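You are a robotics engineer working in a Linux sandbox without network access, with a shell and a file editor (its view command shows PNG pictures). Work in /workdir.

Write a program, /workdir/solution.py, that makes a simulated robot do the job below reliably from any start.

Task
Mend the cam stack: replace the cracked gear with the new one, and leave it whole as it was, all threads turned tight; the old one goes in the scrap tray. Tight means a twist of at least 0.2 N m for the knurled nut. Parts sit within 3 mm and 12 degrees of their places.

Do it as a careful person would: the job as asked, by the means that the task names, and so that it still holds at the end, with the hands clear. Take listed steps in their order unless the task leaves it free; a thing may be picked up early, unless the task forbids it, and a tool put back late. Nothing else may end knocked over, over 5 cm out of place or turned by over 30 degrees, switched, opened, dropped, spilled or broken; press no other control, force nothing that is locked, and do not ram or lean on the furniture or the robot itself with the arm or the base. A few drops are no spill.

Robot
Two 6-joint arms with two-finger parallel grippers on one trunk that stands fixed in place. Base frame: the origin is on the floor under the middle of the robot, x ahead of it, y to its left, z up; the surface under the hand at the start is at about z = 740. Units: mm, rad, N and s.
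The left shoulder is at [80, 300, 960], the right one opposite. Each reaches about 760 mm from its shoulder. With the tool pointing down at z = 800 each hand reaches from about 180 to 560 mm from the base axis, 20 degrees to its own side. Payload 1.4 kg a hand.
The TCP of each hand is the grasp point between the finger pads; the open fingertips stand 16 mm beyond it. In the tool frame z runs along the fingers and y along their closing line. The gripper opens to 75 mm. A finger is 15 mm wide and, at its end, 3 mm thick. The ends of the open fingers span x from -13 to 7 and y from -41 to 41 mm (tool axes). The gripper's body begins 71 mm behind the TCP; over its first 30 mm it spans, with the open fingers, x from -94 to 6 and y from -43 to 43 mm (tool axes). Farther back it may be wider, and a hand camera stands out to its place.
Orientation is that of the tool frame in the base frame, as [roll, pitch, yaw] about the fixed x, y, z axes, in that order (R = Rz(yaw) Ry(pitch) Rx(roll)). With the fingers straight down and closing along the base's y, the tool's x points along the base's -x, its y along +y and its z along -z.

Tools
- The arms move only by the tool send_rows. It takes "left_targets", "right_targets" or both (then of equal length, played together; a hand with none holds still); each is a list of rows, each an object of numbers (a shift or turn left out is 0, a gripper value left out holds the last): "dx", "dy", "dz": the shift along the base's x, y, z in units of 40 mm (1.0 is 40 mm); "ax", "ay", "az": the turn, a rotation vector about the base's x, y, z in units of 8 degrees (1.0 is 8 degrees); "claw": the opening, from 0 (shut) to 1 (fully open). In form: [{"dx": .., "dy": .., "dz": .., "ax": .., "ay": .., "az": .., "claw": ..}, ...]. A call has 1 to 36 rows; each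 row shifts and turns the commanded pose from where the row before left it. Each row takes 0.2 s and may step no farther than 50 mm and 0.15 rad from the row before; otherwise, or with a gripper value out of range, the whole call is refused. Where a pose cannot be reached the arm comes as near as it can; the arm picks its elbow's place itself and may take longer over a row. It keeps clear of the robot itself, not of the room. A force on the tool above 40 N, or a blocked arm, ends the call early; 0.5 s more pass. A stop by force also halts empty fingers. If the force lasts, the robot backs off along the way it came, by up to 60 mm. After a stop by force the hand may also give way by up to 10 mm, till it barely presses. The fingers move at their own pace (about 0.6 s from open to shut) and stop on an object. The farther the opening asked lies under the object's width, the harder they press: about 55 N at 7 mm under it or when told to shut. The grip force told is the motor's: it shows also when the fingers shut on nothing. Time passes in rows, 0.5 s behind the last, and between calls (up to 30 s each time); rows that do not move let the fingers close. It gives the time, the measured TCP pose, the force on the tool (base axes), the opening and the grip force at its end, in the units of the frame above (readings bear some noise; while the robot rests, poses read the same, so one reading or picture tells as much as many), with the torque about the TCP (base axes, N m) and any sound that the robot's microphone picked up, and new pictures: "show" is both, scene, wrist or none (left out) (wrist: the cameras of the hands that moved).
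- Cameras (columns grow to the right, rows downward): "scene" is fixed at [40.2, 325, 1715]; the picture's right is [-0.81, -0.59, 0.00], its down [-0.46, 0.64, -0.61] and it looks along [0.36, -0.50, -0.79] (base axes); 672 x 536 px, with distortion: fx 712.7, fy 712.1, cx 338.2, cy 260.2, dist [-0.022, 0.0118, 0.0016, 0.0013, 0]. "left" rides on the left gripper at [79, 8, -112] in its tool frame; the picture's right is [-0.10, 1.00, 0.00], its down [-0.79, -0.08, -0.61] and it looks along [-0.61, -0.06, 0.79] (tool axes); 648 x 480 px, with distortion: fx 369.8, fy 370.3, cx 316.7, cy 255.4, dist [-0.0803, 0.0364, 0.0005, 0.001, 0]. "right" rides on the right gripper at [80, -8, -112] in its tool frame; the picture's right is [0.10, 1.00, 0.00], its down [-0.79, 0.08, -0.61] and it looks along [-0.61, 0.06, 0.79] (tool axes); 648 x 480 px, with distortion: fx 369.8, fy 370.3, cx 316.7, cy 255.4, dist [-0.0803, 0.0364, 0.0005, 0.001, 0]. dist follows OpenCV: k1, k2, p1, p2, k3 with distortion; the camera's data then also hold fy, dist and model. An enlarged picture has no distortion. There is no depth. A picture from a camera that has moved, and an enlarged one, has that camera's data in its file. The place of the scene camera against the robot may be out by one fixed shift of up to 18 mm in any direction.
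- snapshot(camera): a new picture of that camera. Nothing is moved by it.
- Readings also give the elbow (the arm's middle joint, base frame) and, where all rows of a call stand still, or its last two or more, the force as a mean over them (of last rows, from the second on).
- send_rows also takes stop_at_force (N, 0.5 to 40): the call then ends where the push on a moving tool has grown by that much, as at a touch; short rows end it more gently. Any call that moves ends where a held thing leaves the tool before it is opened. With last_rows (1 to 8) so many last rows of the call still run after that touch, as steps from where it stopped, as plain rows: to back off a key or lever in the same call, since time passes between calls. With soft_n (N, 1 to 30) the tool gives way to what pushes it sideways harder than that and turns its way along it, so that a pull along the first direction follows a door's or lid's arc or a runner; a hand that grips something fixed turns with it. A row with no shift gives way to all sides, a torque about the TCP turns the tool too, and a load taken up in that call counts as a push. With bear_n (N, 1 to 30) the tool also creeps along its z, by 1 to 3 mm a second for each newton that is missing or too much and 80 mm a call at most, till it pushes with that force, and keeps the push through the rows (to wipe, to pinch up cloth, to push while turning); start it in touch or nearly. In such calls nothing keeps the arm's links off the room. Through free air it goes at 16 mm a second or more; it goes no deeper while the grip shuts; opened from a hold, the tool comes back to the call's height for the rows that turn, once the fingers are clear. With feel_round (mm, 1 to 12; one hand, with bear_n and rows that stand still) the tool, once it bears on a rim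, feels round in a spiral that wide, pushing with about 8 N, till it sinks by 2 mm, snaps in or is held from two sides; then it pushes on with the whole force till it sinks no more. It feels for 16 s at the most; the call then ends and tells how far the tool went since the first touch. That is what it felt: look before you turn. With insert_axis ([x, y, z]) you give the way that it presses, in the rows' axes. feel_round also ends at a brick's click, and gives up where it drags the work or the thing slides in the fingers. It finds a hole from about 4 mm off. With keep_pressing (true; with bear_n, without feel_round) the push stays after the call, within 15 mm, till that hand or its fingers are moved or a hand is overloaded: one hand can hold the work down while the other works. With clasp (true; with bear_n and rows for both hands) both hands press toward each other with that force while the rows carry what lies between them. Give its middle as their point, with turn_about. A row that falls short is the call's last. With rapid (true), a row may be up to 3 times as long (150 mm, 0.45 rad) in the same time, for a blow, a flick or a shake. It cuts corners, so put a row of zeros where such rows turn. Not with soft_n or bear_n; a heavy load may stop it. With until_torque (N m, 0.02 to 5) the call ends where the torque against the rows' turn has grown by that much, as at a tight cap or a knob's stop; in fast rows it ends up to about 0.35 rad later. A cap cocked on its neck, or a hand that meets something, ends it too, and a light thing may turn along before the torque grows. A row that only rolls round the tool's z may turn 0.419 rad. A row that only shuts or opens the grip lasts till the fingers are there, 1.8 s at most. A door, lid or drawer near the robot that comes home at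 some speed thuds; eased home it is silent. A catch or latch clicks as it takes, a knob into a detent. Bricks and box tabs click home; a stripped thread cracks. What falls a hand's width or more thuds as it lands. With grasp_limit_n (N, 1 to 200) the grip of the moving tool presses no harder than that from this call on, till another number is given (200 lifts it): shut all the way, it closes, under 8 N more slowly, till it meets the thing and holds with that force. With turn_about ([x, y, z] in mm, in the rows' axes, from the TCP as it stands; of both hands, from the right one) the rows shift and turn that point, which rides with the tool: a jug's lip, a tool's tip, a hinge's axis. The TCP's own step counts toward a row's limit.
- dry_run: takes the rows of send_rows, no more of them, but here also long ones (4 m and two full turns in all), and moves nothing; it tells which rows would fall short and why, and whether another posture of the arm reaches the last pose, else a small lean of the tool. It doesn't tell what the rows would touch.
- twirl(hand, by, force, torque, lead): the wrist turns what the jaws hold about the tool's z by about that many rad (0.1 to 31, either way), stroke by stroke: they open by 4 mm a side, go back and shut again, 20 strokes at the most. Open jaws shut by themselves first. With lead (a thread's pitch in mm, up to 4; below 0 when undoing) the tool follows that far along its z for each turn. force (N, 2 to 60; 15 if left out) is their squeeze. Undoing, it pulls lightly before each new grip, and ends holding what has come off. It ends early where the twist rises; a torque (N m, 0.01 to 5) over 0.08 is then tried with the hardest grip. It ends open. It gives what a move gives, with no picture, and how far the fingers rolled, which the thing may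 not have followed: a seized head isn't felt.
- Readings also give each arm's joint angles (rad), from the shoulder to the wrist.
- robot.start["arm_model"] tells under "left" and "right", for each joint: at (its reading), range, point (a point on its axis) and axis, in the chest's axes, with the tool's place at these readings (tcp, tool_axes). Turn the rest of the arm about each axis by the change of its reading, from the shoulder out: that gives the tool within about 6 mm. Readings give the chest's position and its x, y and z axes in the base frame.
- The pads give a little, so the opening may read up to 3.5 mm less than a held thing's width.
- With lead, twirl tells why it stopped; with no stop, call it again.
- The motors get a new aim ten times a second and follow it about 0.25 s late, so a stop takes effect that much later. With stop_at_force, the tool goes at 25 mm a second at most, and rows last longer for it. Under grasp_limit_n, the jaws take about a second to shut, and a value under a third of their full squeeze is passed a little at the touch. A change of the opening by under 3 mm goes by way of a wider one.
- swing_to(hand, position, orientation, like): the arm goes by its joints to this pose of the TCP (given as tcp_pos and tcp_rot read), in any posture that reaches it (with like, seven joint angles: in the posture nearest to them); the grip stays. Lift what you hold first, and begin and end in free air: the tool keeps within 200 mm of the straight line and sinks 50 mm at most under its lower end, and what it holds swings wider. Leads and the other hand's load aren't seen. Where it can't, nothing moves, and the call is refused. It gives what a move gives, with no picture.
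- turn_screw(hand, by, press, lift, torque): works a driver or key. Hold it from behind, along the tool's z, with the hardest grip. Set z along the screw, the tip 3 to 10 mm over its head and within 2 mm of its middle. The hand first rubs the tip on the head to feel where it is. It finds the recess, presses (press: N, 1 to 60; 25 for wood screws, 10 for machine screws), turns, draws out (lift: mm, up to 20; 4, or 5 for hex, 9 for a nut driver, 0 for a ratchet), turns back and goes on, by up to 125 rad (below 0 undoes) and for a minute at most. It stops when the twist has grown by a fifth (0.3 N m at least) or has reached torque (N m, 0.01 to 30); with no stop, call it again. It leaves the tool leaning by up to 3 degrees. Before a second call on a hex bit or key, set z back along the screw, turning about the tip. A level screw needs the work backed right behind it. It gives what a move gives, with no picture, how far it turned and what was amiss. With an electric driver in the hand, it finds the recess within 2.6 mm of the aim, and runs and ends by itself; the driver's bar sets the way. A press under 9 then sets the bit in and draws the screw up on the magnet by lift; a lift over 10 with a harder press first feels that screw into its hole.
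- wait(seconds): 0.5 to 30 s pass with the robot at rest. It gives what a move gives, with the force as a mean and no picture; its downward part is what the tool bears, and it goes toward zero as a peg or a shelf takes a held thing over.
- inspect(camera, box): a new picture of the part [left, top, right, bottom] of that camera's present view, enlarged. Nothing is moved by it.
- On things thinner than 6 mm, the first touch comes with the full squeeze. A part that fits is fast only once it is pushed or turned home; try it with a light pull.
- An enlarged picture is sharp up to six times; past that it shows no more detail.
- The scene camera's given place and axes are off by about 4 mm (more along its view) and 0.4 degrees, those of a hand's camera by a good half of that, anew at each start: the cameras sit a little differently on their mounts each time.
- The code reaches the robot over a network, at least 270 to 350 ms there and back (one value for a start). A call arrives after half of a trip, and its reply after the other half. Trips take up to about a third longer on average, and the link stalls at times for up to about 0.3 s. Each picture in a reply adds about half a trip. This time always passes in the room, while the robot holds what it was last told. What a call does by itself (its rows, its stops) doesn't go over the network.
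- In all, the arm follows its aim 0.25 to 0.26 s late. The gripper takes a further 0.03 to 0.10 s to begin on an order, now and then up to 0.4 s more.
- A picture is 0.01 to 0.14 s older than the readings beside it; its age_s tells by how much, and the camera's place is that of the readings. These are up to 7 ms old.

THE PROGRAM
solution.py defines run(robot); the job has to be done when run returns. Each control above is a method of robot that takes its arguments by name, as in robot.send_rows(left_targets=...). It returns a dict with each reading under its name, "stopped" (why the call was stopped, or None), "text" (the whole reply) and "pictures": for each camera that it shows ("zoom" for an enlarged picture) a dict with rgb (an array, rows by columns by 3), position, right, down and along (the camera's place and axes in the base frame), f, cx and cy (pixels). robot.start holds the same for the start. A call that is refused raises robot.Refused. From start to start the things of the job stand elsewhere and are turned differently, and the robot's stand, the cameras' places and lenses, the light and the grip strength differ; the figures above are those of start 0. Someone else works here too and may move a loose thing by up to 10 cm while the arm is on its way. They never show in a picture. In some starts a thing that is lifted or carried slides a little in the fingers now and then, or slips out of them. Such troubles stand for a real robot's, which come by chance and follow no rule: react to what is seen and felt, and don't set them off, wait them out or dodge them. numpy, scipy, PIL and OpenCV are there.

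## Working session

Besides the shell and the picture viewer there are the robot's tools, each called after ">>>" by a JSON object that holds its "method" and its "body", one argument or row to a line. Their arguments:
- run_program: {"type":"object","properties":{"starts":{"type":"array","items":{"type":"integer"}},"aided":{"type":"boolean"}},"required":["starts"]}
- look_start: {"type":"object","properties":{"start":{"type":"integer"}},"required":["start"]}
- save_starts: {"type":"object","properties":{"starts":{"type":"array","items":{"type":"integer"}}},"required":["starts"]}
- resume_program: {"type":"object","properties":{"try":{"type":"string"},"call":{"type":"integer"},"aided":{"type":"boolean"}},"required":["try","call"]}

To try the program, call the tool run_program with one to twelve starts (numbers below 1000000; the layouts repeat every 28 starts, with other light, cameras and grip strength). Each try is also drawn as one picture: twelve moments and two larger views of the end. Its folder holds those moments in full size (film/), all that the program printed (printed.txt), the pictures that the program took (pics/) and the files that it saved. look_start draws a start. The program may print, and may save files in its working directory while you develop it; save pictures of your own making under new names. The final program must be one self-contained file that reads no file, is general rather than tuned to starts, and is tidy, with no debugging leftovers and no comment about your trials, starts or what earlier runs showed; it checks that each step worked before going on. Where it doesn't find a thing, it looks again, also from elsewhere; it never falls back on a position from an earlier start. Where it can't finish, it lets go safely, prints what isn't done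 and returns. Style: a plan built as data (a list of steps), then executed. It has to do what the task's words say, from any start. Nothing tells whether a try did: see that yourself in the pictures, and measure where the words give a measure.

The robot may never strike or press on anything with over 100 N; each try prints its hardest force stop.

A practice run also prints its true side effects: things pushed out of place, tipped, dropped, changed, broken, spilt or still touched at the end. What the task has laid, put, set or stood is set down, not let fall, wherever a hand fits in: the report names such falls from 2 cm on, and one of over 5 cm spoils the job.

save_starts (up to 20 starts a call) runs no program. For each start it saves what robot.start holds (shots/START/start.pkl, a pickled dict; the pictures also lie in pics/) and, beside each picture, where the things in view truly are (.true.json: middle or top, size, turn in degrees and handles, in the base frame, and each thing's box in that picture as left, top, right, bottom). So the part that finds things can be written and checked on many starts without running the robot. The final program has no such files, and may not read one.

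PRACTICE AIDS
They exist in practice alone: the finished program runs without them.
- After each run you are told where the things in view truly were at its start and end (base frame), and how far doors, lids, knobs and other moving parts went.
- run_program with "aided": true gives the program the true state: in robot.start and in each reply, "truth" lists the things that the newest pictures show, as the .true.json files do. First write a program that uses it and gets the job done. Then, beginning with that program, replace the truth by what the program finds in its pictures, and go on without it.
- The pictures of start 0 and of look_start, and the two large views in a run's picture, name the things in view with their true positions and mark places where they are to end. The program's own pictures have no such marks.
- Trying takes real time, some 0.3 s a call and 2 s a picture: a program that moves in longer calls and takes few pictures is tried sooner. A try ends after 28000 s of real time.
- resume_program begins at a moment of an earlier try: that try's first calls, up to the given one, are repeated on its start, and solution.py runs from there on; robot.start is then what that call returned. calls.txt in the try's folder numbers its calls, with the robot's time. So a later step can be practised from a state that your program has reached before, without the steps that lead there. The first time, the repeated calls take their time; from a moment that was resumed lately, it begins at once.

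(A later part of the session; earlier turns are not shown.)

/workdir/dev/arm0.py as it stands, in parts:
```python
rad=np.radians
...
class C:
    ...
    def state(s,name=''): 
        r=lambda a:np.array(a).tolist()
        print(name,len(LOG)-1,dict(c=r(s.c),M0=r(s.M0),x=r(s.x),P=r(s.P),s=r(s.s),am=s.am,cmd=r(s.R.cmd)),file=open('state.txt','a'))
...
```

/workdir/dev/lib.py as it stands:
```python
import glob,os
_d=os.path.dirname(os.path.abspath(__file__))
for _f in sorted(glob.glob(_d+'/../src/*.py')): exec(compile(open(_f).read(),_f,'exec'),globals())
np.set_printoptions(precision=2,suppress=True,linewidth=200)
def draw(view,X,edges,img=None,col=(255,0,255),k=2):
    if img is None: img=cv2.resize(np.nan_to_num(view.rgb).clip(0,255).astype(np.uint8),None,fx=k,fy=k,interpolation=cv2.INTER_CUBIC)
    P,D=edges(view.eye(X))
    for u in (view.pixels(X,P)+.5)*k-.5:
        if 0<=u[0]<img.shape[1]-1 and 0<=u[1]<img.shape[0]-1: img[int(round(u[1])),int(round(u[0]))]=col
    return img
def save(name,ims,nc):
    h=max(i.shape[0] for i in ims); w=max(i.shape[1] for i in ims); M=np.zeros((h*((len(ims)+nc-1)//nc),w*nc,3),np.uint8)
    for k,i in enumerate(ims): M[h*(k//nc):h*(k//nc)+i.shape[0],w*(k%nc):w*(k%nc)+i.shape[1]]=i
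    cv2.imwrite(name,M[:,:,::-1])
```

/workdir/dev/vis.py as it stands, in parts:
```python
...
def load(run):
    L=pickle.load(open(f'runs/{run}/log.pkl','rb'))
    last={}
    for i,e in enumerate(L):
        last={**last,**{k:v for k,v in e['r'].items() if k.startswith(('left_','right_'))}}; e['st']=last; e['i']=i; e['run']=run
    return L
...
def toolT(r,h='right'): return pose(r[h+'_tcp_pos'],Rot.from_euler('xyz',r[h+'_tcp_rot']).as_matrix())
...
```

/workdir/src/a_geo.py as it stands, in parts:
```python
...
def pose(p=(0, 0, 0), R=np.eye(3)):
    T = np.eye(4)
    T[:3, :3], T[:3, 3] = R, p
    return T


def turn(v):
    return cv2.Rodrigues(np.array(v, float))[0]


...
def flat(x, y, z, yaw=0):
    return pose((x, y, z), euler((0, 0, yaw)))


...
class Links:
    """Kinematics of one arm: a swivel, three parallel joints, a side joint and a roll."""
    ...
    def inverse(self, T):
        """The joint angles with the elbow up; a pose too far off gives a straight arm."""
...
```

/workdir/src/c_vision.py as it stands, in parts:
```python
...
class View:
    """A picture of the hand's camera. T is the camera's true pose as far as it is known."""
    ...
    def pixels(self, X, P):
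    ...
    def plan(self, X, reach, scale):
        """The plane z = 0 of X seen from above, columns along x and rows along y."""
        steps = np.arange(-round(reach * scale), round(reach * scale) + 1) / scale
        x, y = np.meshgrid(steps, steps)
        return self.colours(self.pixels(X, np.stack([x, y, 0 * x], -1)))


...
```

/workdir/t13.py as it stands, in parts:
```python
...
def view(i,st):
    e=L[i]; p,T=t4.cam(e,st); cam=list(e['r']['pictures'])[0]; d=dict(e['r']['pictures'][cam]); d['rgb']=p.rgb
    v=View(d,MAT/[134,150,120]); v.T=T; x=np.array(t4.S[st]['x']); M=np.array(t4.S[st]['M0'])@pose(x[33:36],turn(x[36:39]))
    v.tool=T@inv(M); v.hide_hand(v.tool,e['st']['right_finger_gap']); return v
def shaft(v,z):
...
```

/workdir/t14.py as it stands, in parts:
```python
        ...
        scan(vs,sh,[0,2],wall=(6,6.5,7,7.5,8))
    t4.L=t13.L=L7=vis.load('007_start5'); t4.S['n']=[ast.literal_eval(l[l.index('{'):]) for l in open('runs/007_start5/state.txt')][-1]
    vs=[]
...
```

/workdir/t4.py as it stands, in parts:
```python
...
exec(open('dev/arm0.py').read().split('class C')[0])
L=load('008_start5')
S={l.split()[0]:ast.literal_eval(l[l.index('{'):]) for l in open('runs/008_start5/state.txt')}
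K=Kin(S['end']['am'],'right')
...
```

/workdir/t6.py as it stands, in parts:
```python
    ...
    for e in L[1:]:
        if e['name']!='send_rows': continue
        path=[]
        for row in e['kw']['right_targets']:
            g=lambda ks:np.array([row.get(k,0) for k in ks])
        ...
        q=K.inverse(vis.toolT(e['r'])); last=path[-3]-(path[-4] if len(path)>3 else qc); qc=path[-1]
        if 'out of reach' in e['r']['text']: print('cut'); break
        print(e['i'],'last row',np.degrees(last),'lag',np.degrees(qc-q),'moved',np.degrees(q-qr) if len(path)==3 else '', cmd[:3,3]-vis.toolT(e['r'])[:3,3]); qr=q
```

```bash
cd /workdir; cat > t15.py <<'E'
import sys,pickle; sys.path.insert(0,'dev')
from lib import *
import vis,ast
st=pickle.load(open('shots/5/start.pkl','rb')); K=Links(st,'right')
def data(L,cmd,first,last):
    out=[]; qs=[K.inverse(cmd)]
    for e in L[first+1:last+1]:
        if e['name']!='send_rows': continue
        r=e['r']; qs=qs[-1:]
        for row in e['kw']['right_targets']:
            cmd=pose(cmd[:3,3]+[40*row.get(k,0) for k in('dx','dy','dz')],turn(rad([8*row.get(k,0) for k in('ax','ay','az')]))@cmd[:3,:3]); qs.append(K.inverse(cmd))
        if r['stopped'] or 'out of reach' in r['text']: break
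        out.append((e['i'],np.array(qs),K.inverse(vis.toolT(r)),r['right_finger_gap'],vis.toolT(r)[:3,3]-cmd[:3,3],len(e['kw']['right_targets'])))
    return out
L=vis.load('008_start5'); S=[(int(l.split()[1]),ast.literal_eval(l[l.index('{'):])) for l in open('runs/008_start5/state.txt')]
D=[]
for (a,s),(b,_) in zip(S,S[1:]): D+=data(L,np.array(s['cmd']),a,b)
for i,qs,q,gap,e,n in D[:34]: print(i,n,'dq',np.degrees(qs[-1]-qs[0]).round(1),'lag',np.degrees(q-qs[-1]),e,gap)
L=vis.load('007_start5'); D=data(L,vis.toolT(L[0]['r']),0,22)
for i,qs,q,gap,e,n in D[:34]: print(i,n,'dq',np.degrees(qs[-1]-qs[0]).round(1),'lag',np.degrees(q-qs[-1]),e,gap)
E
python3 t15.py; grep -a -A60 '^down' runs/009_start5/out.txt | cut -c1-120 | head -90
```

```text
12 4 dq [ 0.1 -0.1  2.6 -2.4  0.  -0.1] lag [ 0.02  0.35 -0.63  0.63 -0.06  0.25] [-0.51  0.27  0.2 ] 64.3
14 2 dq [0. 0. 0. 0. 0. 0.] lag [ 0.11  0.53 -0.71  0.26 -0.2   0.35] [ 0.49  1.87 -1.1 ] 45.9
19 4 dq [ -3.6 -21.1  35.2 -14.2   0.2  -3.8] lag [ 0.34 -0.5   1.92 -0.22 -0.03  0.45] [-8.06 -0.16 -3.9 ] 45.9
20 5 dq [ -4.7 -12.6  45.2 -32.4   0.   -4.7] lag [ 0.33 -0.69 -0.05  0.94 -0.02  0.5 ] [-2.02  1.42  3.93] 45.9
22 6 dq [-0.   7.3  2.5 -9.9  0.   0. ] lag [ 0.07 -1.51  0.43  0.67  0.    0.22] [-0.7   0.29  6.32] 45.9
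23 2 dq [0. 0. 0. 0. 0. 0.] lag [ 0.1  -1.53  0.58  0.54 -0.    0.25] [-1.2   0.29  6.02] 63.7
24 3 dq [ 0.  -5.1 -1.5  6.7  0.   0.1] lag [ 0.15 -0.95  0.78  0.14  0.03  0.26] [-3.34 -0.07  2.4 ] 63.7
26 4 dq [ 0.  -8.2 -5.8 14.1  0.   0. ] lag [ 0.06 -0.82  0.62  0.14  0.03  0.19] [-2.82 -0.44  1.84] 63.7
27 5 dq [  5.2  21.8 -48.4  26.3   0.    5.4] lag [ 0.01 -1.02  0.69  0.23  0.16 -0.08] [-2.9  -1.47  4.24] 63.7
33 4 dq [-0.1  0.1  2.3 -2.2 -0.  -0. ] lag [ 0.27  0.43 -0.55  0.37  0.15  0.32] [-0.66  1.75 -1.08] 63.7
35 2 dq [0. 0. 0. 0. 0. 0.] lag [ 0.28  0.52 -0.22 -0.1   0.12  0.38] [-0.36  2.05 -3.28] 44.5
40 4 dq [ -3.7 -21.2  34.8 -14.1  -0.1  -3.9] lag [ 0.25  0.31  1.25 -0.37 -0.38  0.54] [-5.3   1.29 -6.5 ] 44.5
41 6 dq [-17.4  -2.2  28.  -25.8  -0.  -17.7] lag [ 0.2  -0.76 -0.69  0.95 -0.04  0.47] [2.63 1.65 6.91] 44.5
43 6 dq [ 0.   5.8  2.4 -8.2  0.  -0. ] lag [ 0.18 -0.93 -0.02  0.56  0.01  0.34] [1.16 1.25 5.58] 44.5
44 2 dq [0. 0. 0. 0. 0. 0.] lag [ 0.13 -0.93  0.14  0.23  0.01  0.3 ] [1.36 0.95 4.88] 63.8
45 3 dq [ 0.1 -4.  -1.4  5.4  0.   0.1] lag [ 0.09 -0.39  0.53 -0.16 -0.05  0.21] [-1.69  0.75  0.59] 63.8
47 4 dq [ 0.  -6.8 -5.7 12.5 -0.  -0. ] lag [ 0.15 -0.31  0.35 -0.05  0.03  0.28] [-1.23  0.88  0.55] 63.8
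48 5 dq [ 18.1  10.3 -31.3  20.8   0.   18.4] lag [-0.16 -0.9   0.27  0.17 -0.22 -0.55] [-1.1  -1.12  5.27] 63.8
54 4 dq [ 0.   0.2  1.9 -2.1 -0.  -0. ] lag [ 0.08  0.21  0.01 -0.06  0.19  0.32] [-0.17  0.12 -1.84] 63.8
56 2 dq [0. 0. 0. 0. 0. 0.] lag [ 0.04  0.53  0.01 -0.27 -0.02  0.37] [ 0.03  0.52 -4.24] 45.1
61 4 dq [ -3.5 -20.8  34.2 -13.5   0.1  -3.8] lag [ 0.23  0.52  0.84  0.09 -0.23  0.54] [-5.21  0.73 -6.13] 45.1
62 6 dq [-16.9 -14.5  48.2 -33.3   0.  -17.2] lag [ 0.45 -0.21  0.07  0.41  0.25  0.35] [-1.75  1.42  0.93] 45.1
64 6 dq [-0.   7.2  2.5 -9.8  0.1  0. ] lag [ 0.17 -0.95  0.14  0.56  0.19  0.16] [-0.1   0.31  4.05] 45.1
65 2 dq [0. 0. 0. 0. 0. 0.] lag [ 0.19 -0.75  0.02  0.76  0.17  0.1 ] [-0.8   0.41  3.65] 64.0
66 3 dq [ 0.1 -4.9 -1.5  6.5 -0.   0. ] lag [ 0.24 -0.22  0.31  0.28  0.25  0.23] [-2.76  0.35  0.32] 64.0
68 4 dq [ 0.  -8.6 -5.9 14.5  0.   0. ] lag [ 0.22 -0.1   0.06  0.35  0.29  0.18] [-1.71  0.19  0.38] 64.0
69 6 dq [ 17.6  23.9 -51.2  26.9  -0.   17.9] lag [-0.17 -0.8   0.46  0.39 -0.   -0.31] [-2.45 -2.23  3.88] 64.0
75 4 dq [ 0.   0.3  1.7 -2.  -0.  -0.1] lag [ 0.12  0.88 -0.81  0.46  0.13  0.34] [-0.25  0.68 -3.53] 64.0
77 2 dq [0. 0. 0. 0. 0. 0.] lag [ 0.19  1.31 -1.24  0.57  0.17  0.4 ] [ 0.15  1.28 -5.13] 47.1
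82 4 dq [ -3.6 -21.7  35.4 -14.3  -0.2  -4. ] lag [ 0.15 -0.21  1.4  -0.33 -0.25  0.47] [-5.2   0.23 -3.83] 47.1
83 7 dq [-27.8  -1.5  26.9 -25.3  -0.  -28.2] lag [-0.13 -0.91  0.01  0.45 -0.23 -0.01] [ 0.58 -0.19  5.42] 47.1
85 6 dq [-0.   5.7  2.4 -8.1  0.   0. ] lag [-0.11 -1.26  0.28  0.59 -0.13 -0.1 ] [-0.07 -0.29  6.75] 47.1
86 2 dq [0. 0. 0. 0. 0. 0.] lag [-0.19 -1.3   0.35  0.54 -0.38 -0.07] [-0.07  0.01  6.85] 63.7
87 3 dq [-0.  -3.9 -1.4  5.3 -0.   0. ] lag [-0.1  -0.36  0.38  0.19 -0.32 -0.02] [-2.13  0.66  1.28] 63.7
1 8 dq [  5.5  29.2 -17.3 -12.6   0.3   5.5] lag [-0.22 -0.44  0.34  0.11  0.03 -0.31] [-0.6 -2.4  1.6] 74.9
3 8 dq [ -4.7  13.5 -15.1   5.6  -1.6  40.8] lag [ 0.22 -0.46  0.43  0.26  0.32 -0.43] [-2.84 -0.65  1.69] 74.9
5 18 dq [   1.3   -1.    -0.4   -2.2   -3.2 -113.6] lag [-0.06  0.14  0.38 -0.39  0.13  0.09] [ 0.25 -0.73 -2.64] 74.9
7 7 dq [  1.9   2.1  -4.1   4.5  -4.9 -38.2] lag [-0.18 -0.38  0.39 -0.44  0.07  0.11] [ 1.32 -1.13  1.22] 74.9
9 16 dq [-1.7 -2.1  5.5 -6.5  9.6 98.1] lag [ 0.25  0.41 -0.18 -0.12 -0.14 -0.54] [-0.35  1.95 -2.34] 74.9
11 12 dq [-3.1  1.6 -3.5  5.9  6.6 67.5] lag [ 0.25 -0.18  0.01  0.05 -0.04 -0.2 ] [-1.15  1.74  1.33] 74.9
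13 4 dq [ 0.1 -0.   5.2 -5.3  0.1 -0. ] lag [ 0.1  -0.5   0.29 -0.16  0.07 -0.12] [-0.28  0.53  2.51] 38.1
15 2 dq [ 0.   0.2  0.4 -0.7  0.  -0.1] lag [ 0.1  -0.59  0.1   0.07  0.05 -0.05] [-0.22  0.61  4.07] 38.1
17 25 dq [   4.9   -0.3   -0.4    1.3  -16.3 -175.2] lag [-0.14  0.23  0.09 -0.19 -0.15  0.44] [ 0.05 -0.76 -2.2 ] 24.6
18 12 dq [ -4.8   0.2  -0.1  -0.5  16.2 175.2] lag [ 0.12  0.46 -0.15 -0.27 -0.19 -0.35] [ 0.09  1.72 -2.89] 37.4
20 25 dq [   4.7   -0.2    0.2    0.5  -16.3 -175.2] lag [-0.18  0.47 -0.8   0.53  0.21  0.4 ] [ 1.22 -1.66 -0.04] 24.8
21 12 dq [ -4.7   0.2  -0.2  -0.5  16.3 175.2] lag [ 0.29  0.49 -0.26 -0.06  0.03 -0.06] [-0.46  2.21 -2.69] 37.5
down 1 12 [-0.9  -1.7   0.2   0.    0.33 -0.65  0.86  0.43  0.05]
down 1 18 [-3.3  -3.    4.1   0.01 -0.11 -0.61  1.75  0.5   0.05]
down 1 24 [-2.3  -2.5   4.    0.    0.01 -0.84  1.66  0.47  0.05]
down 1 30 [-3.   -2.9   3.8   0.02  0.1  -0.94  1.9   0.55  0.07]
down 2 12 [-2.5  -4.2   3.9  -0.17  0.07 -0.91  1.91  0.47 -0.01]
down 2 18 [-2.9  -3.    4.1  -0.01  0.06 -0.94  1.91  0.5   0.03]
down 2 24 [-3.2  -2.5   3.9   0.07  0.08 -0.94  1.91  0.55  0.12]
down 2 30 [-3.5  -3.    4.1   0.02 -0.19 -0.45  1.67  0.5   0.06]
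down 3 12 [-4.2  -2.8   3.8   0.08  0.09 -0.87  2.08  0.49  0.01]
down 3 18 [-2.7  -2.3   4.1   0.05  0.29 -1.39  2.13  0.5   0.04]
down 3 24 [-3.2  -3.1   4.   -0.03  0.12 -1.    2.02  0.44  0.02]
down 3 30 [-1.9  -3.3   4.2  -0.1  -0.23 -0.44  1.37  0.48 -0.05]
down 5 12 [-3.4  -3.    4.1  -0.01  0.05 -0.89  1.97  0.44  0.04]
down 5 18 [-2.4  -2.4   3.9   0.    0.19 -1.15  1.89  0.42  0.05]
down 5 24 [-2.3  -2.5   3.9  -0.01  0.21 -1.19  1.91  0.42  0.03]
down 5 30 [-2.   -1.9   4.    0.04 -0.04 -0.77  1.48  0.43  0.03]
down 8 12 [-3.8  -3.    4.    0.03  0.18 -1.11  2.21  0.49  0.07]
down 8 18 [-2.3  -2.5   3.9  -0.01  0.21 -1.2   1.91  0.42  0.03]
down 8 24 [-1.9  -2.1   4.    0.01  0.2  -1.22  1.81  0.42  0.06]
down 8 30 [-2.6  -2.4   4.    0.04  0.05 -0.92  1.77  0.5   0.08]
down 12 12 [-3.9  -2.8   3.9   0.03  0.1  -0.92  2.06  0.39  0.01]
down 12 18 [-2.6  -2.2   4.1   0.04  0.29 -1.38  2.1   0.45  0.09]
down 12 24 [-3.2  -2.4   3.9   0.02  0.17 -1.09  2.    0.34 -0.05]
down 12 30 [-2.6  -2.    4.    0.04  0.13 -1.07  1.83  0.37  0.03]
down 24 12 [-3.6  -2.    3.9   0.1  -0.12 -0.55  1.64  0.4   0.03]
down 24 18 [-2.8  -2.6   3.8  -0.04  0.24 -1.19  2.01  0.29  0.  ]
down 24 24 [-4.5  -2.7   4.    0.02 -0.14 -0.46  1.84  0.26  0.01]
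down 24 30 [-2.7  -2.1   3.9   0.01 -0.11 -0.58  1.49  0.3  -0.05]
step [-2.7  -2.    4.9   0.02 -0.12 -0.78  1.7   0.3  -0.04]
step [-2.7  -1.9   5.8   0.03 -0.14 -0.94  1.89  0.3  -0.03]
step [-2.8  -1.9   6.8   0.04 -0.23 -1.01  2.04  0.3  -0.03]
step [-2.6  -2.3   7.8  -0.02 -0.28 -1.13  2.21  0.3   0.03]
step [-2.8  -2.1   8.7   0.02 -0.35 -1.21  2.35  0.3  -0.05]
step [-2.8  -2.2   9.7   0.01 -0.41 -1.31  2.52  0.3  -0.06]
step [-2.8  -2.2  10.7   0.01 -0.46 -1.45  2.71  0.3  -0.06]
step [-2.9  -2.   11.6   0.03 -0.51 -1.56  2.86  0.3  -0.03]
step [-2.8  -2.4  12.6  -0.02 -0.61 -1.58  2.99  0.3   0.03]
step [-2.8  -2.4  13.6  -0.02 -0.66 -1.71  3.17  0.3   0.03]
step [-2.8  -2.4  14.6  -0.02 -0.71 -1.84  3.35  0.3   0.03]
step [-2.9  -2.2  15.5   0.01 -0.74 -1.99  3.53  0.3  -0.05]
step [-2.9  -2.2  16.5   0.   -0.82 -2.07  3.68  0.3   0.05]
step [-2.8  -2.4  17.5  -0.02 -0.87 -2.19  3.86  0.3   0.03]
stepup [-2.8  -2.4  16.5  -0.02 -0.82 -2.07  3.68  0.3   0.03]
stepup [-2.8  -2.3  15.5  -0.04 -0.84 -1.79  3.38  0.19  0.01]
stepup [-2.8  -2.3  14.5  -0.04 -0.79 -1.67  3.2   0.19  0.01]
stepup [-2.7  -2.2  13.6  -0.04 -0.68 -1.67  3.1   0.19  0.01]
stepup [-2.7  -2.1  12.6  -0.03 -0.61 -1.57  2.93  0.19  0.02]
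stepup [-2.7  -2.   11.7  -0.01 -0.53 -1.54  2.81  0.19 -0.07]
stepup [-2.8  -1.8  10.7   0.02 -0.48 -1.4   2.63  0.19 -0.05]
stepup [-2.6  -2.1   9.7  -0.03 -0.43 -1.27  2.44  0.19  0.02]
stepup [-2.7  -1.8   8.7   0.01 -0.35 -1.2   2.3   0.19 -0.05]
stepup [-2.6  -2.2   7.7  -0.04 -0.46 -0.76  1.92  0.22  0.02]
stepup [-2.5  -1.8   6.8   0.01 -0.28 -0.91  1.89  0.22 -0.05]
stepup [-2.5  -2.1   5.8  -0.03 -0.32 -0.6   1.62  0.22  0.02]
stepup [-2.5  -1.8   4.8   0.   -0.1  -0.79  1.64  0.19 -0.06]
stepup [-2.5  -2.1   3.9  -0.04 -0.15 -0.5   1.39  0.19  0.01]
pulse -3 [-1.9  -3.4   4.1  -0.2  -0.27 -0.32  1.28  0.22 -0.03]
pulse -3 [-2.7  -2.4   4.1  -0.07 -0.2  -0.44  1.43  0.17 -0.02]
pulse -3 [-2.3  -2.6   4.4  -0.09 -0.27 -0.38  1.35  0.22 -0.04]
pulse 3 [-2.6  -2.3   4.1  -0.06 -0.14 -0.56  1.49  0.17 -0.01]
pulse 3 [-2.7  -2.1   4.1  -0.03 -0.12 -0.59  1.51  0.17 -0.09]
pulse 3 [-2.6  -2.3   4.1  -0.06 -0.14 -0.56  1.49  0.17 -0.01]
pulse -5 [-2.8  -2.2   4.1  -0.02 -0.37 -0.12  1.19  0.22 -0.08]
pulse -5 [-2.7  -2.2   4.   -0.04 -0.13 -0.54  1.47  0.17 -0.1 ]
pulse -5 [-2.7  -2.1   4.2  -0.01 -0.31 -0.25  1.27  0.22 -0.07]
pulse 5 [-2.6  -2.4   4.1  -0.06 -0.35 -0.17  1.21  0.22 -0.  ]
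pulse 5 [-2.7  -2.1   4.1  -0.01 -0.31 -0.24  1.25  0.22 -0.07]
pulse 5 [-2.8  -2.2   4.1  -0.03 -0.18 -0.48  1.46  0.17 -0.1 ]
pulse -7 [-2.6  -2.1   4.1  -0.03 -0.07 -0.68  1.56  0.17 -0.1 ]
pulse -7 [-2.6  -2.1   4.1  -0.03 -0.07 -0.68  1.55  0.17 -0.1 ]
pulse -7 [-2.7  -2.1   4.2  -0.03 -0.12 -0.61  1.53  0.17 -0.09]
pulse 7 [-2.7  -2.3   4.1  -0.06 -0.18 -0.48  1.45  0.17 -0.01]
pulse 7 [-2.7  -2.3   4.1  -0.06 -0.18 -0.48  1.45  0.17 -0.01]
pulse 7 [-2.7  -2.2   4.1  -0.04 -0.14 -0.56  1.49  0.17 -0.1 ]
pulse -10 [-2.5  -2.    4.1  -0.03 -0.01 -0.8   1.61  0.17 -0.09]
pulse -10 [-2.6  -1.9   4.1  -0.01 -0.04 -0.76  1.59  0.17 -0.08]
pulse -10 [-2.6  -1.7   3.8   0.01  0.01 -0.78  1.57  0.17 -0.06]
pulse 10 [-2.6  -2.2   3.7  -0.05 -0.1  -0.53  1.43  0.17 -0.  ]
pulse 10 [-2.8  -2.1   4.2  -0.02 -0.16 -0.53  1.49  0.17 -0.09]
pulse 10 [-2.5  -2.    4.2  -0.    0.06 -0.96  1.75  0.27  0.05]
degauss 6 [-4.   -2.7  -5.5  -0.02  0.56  0.36  0.42  0.21  0.02]
degauss 6 [-4.2  -2.7   4.2  -0.04 -0.04 -0.7   1.97  0.14  0.01]
degauss 6 [-4.1  -2.3  -5.7   0.03  0.62  0.28  0.44  0.21 -0.04]
degauss 6 [-4.3  -2.5   4.    0.04 -0.01 -0.73  1.97  0.26 -0.03]
degauss 10 [-4.1  -2.7  -5.7  -0.04  0.72  0.1   0.62  0.16  0.01]
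degauss 10 [-4.1  -2.4   3.9   0.03 -0.06 -0.6   1.82  0.24  0.02]
degauss 10 [-4.2  -2.7  -5.6  -0.01  0.73  0.07  0.67  0.21  0.03]
degauss 10 [-4.2  -2.6   4.1  -0.   -0.06 -0.64  1.91  0.21  0.04]
```

```bash
cd /workdir; cat > t16.py <<'E'
import sys,pickle,json,time; sys.path.insert(0,'dev')
from lib import *
ims=[]
for s in (0,2,15,18,19,22):
    st=pickle.load(open(f'shots/{s}/start.pkl','rb')); p=st['pictures']['scene']
    v=View(p,np.ones(3)); im=np.nan_to_num(v.plan(flat(400,-100,TABLE),500,.6)).clip(0,255).astype(np.uint8)
    for k in range(0,1001,100): cv2.line(im,(int(k*.6),0),(int(k*.6),600),(0,0,255)); cv2.line(im,(0,int(k*.6)),(600,int(k*.6)),(0,0,255))
    ims.append(im[::-1])
save('tmp/m.png',ims,3)
st=pickle.load(open(f'shots/0/start.pkl','rb')); v=View(st['pictures']['scene'],np.ones(3))
from scipy.optimize import least_squares
def f(x):
    a,b=np.r_[x[:2],740],np.r_[x[2:4],740]; t=(b-a)/norm(b-a); n=np.cross([0,0,1],t); n*=np.sign(n[0]); u=x[4]*(n*np.cos(x[5])+np.array([0,0,np.sin(x[5])]))
    return (v.pixels(np.eye(4),np.array([a,b,a+u,b+u]))-[(170,280),(308,152),(68,143),(233,2)]).ravel()
r=least_squares(f,[650,0,650,-300,200,1]); print(r.x,np.degrees(r.x[5]),r.fun)
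E
python3 t16.py
```

```text
[ 682.61  -79.    705.55 -478.59  298.1     1.09] 62.262178224363105 [ 1.62  4.9  -2.58 -4.91 -1.16 -4.89  1.98  5.14]
```

View /workdir/tmp/m.png

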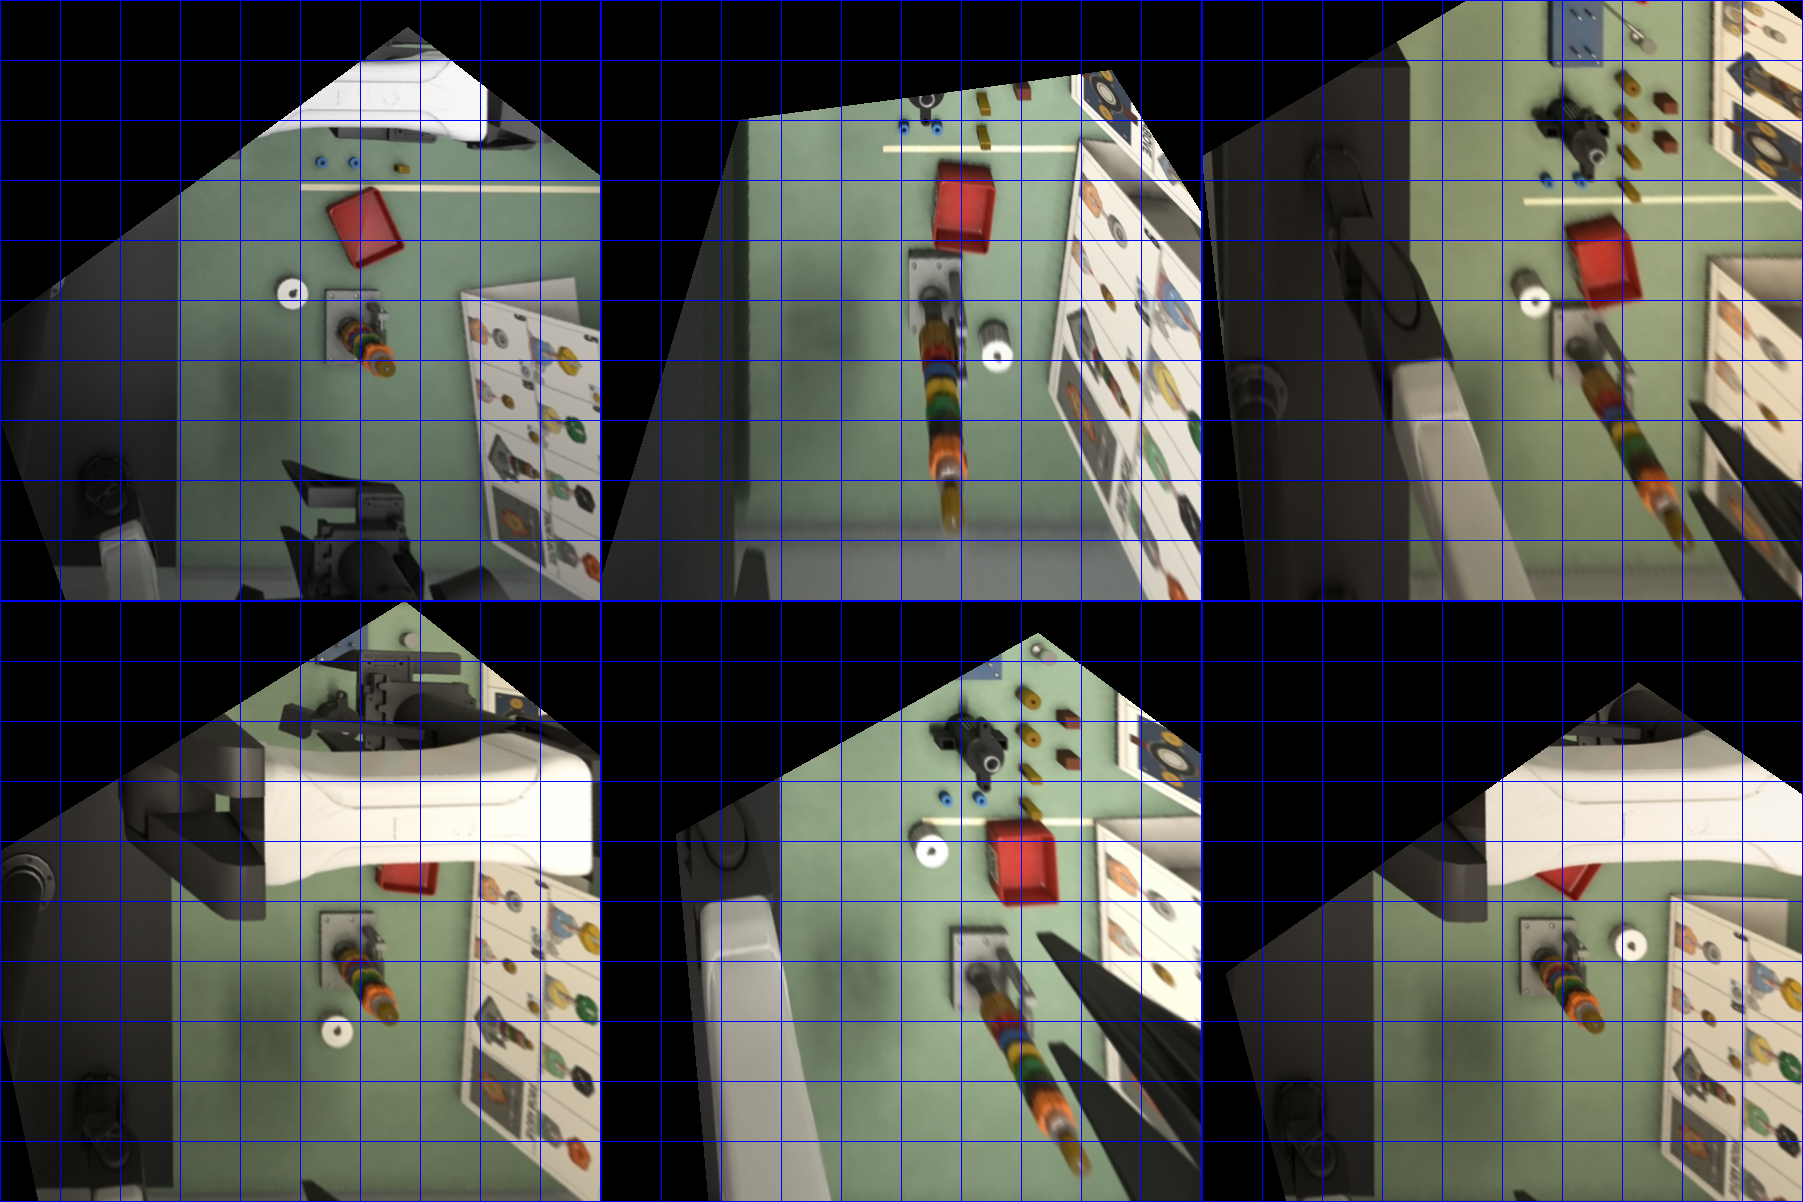

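```bash
cd /workdir; grep -a -E 'pull|turn' runs/007_start5/out.txt | cut -c1-230 | sed -n '1,8p;22,30p'; python3 - <<'E'
import sys; sys.path.insert(0,'dev')
import vis
for r in ('004_start5','005_start5','006_start5','007_start10','009_start5','008_start5'):
    try: L=vis.load(r)
    except Exception as e: print(r,e); continue
    seen=set()
    for e in L:
        s=e['r'].get('stopped')
        if s and s[:30] not in seen: seen.add(s[:30]); print(r,e['i'],s)
E
```

```text
17 turn true [  0.58  -1.01 876.16] t 33.8 cmd [464.45 -87.54 874.8 ] err [ 0.05 -0.76 -2.2 ] [-0.    0.24 -0.58] F [-5.7 -2.2  0. ] M [ 0.02 -0.1   0.04] gap 24.6 None []
20 turn true [  1.92  -2.99 878.01] t 44.3 cmd [464.68 -88.64 874.54] err [ 1.22 -1.66 -0.04] [-0.34  0.11 -0.56] F [-3.9 -1.5 -0.3] M [-0.06 -0.05 -0.02] gap 24.8 None []
23 turn true [  2.    -3.28 877.76] t 52.4 cmd [464.72 -88.69 875.55] err [ 1.18 -1.71 -1.25] [-0.63  0.14 -0.35] F [ 0.4 -0.3  0.5] M [ 0.02 -0.09 -0.04] gap 24.9 None []
24 pull true [  1.46  -3.19 878.23] t 53.9 cmd [464.22 -87.29 882.97] err [ 1.18 -3.01 -8.17] [-0.82  0.38 -0.56] F [-0.7 -2.2 -4.1] M [ 0.02  0.04 -0.04] gap 24.9 None []
28 turn true [  1.78  -2.18 877.63] t 62.7 cmd [464.75 -88.69 876.55] err [ 0.95 -0.61 -2.35] [-0.42  0.25 -0.35] F [5.6 3.5 0.3] M [-0.1   0.05 -0.05] gap 24.8 None []
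29 pull true [  0.98  -2.75 877.58] t 64.2 cmd [464.24 -87.28 883.97] err [ 0.66 -2.62 -9.77] [-0.56  0.39 -0.58] F [-1.2 -2.2 -6. ] M [ 0.   -0.08 -0.05] gap 24.8 None []
33 turn true [  2.1   -3.   879.54] t 73.1 cmd [464.73 -88.67 876.55] err [ 1.27 -1.43 -0.55] [-0.42 -0.   -0.39] F [-1.2 -2.3  1. ] M [ 0.04  0.06 -0.04] gap 25.0 None []
34 pull true [  1.37  -3.32 879.89] t 74.5 cmd [464.24 -87.28 883.97] err [ 1.06 -3.12 -7.57] [-0.66  0.34 -0.46] F [-4.7 -3.1 -5.8] M [ 0.03 -0.05 -0.08] gap 25.0 None []
69 pull true [  1.41  -2.98 884.99] t 145.8 cmd [464.33 -87.23 889.01] err [ 1.17 -2.77 -7.21] [-0.83  0.64 -0.64] F [-2.8 -2.3 -4.7] M [-0.03 -0.02  0.  ] gap 24.8 None []
73 turn true [  2.42  -2.93 886.87] t 154.6 cmd [464.81 -88.62 881.58] err [ 1.69 -1.28  2.02] [-0.51  0.4  -0.6 ] F [-0.3 -0.1  0.1] M [-0.01 -0.03  0.  ] gap 25.1 None []
74 pull true [  2.3   -2.05 891.36] t 156.0 cmd [464.33 -87.23 889.01] err [ 2.17 -1.77 -0.91] [-0.49  0.37 -0.42] F [-0.3 -1.2 -1. ] M [ 0.   -0.03 -0.03] gap 25.1 None []
005_start5 15 the arm has no room for the strokes
005_start5 19 it turns too hard, or the strokes slip, at about 1.33 N m
005_start5 21 the jaws are shut, and hold nothing
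005_start5 23 the grip shut on nothing
006_start5 15 stopped in row 17 (right hand): the held thing left the tool; the commanded pose is now the measured one
007_start10 26 stopped in row 3 (right hand): the held thing left the tool; the commanded pose is now the measured one
009_start5 44 stopped in row 5 (right hand): the force on the tool passed its limit at 49 N (the readings are from after the stop); the commanded pose is now the measured one
009_start5 45 stopped in row 2 (right hand): the force on the tool passed its limit at 40 N (the readings are from after the stop); the commanded pose is now the measured one
009_start5 46 stopped in row 6 (right hand): the force on the tool passed its limit at 52 N (the readings are from after the stop); the commanded pose is now the measured one
008_start5 145 stopped in row 4 (right hand): the force on the tool passed its limit at 40 N (the readings are from after the stop); the commanded pose is now the measured one
008_start5 148 stopped in row 13 (right hand): the force on the tool passed its limit at 42 N (the readings are from after the stop); the commanded pose is now the measured one
```

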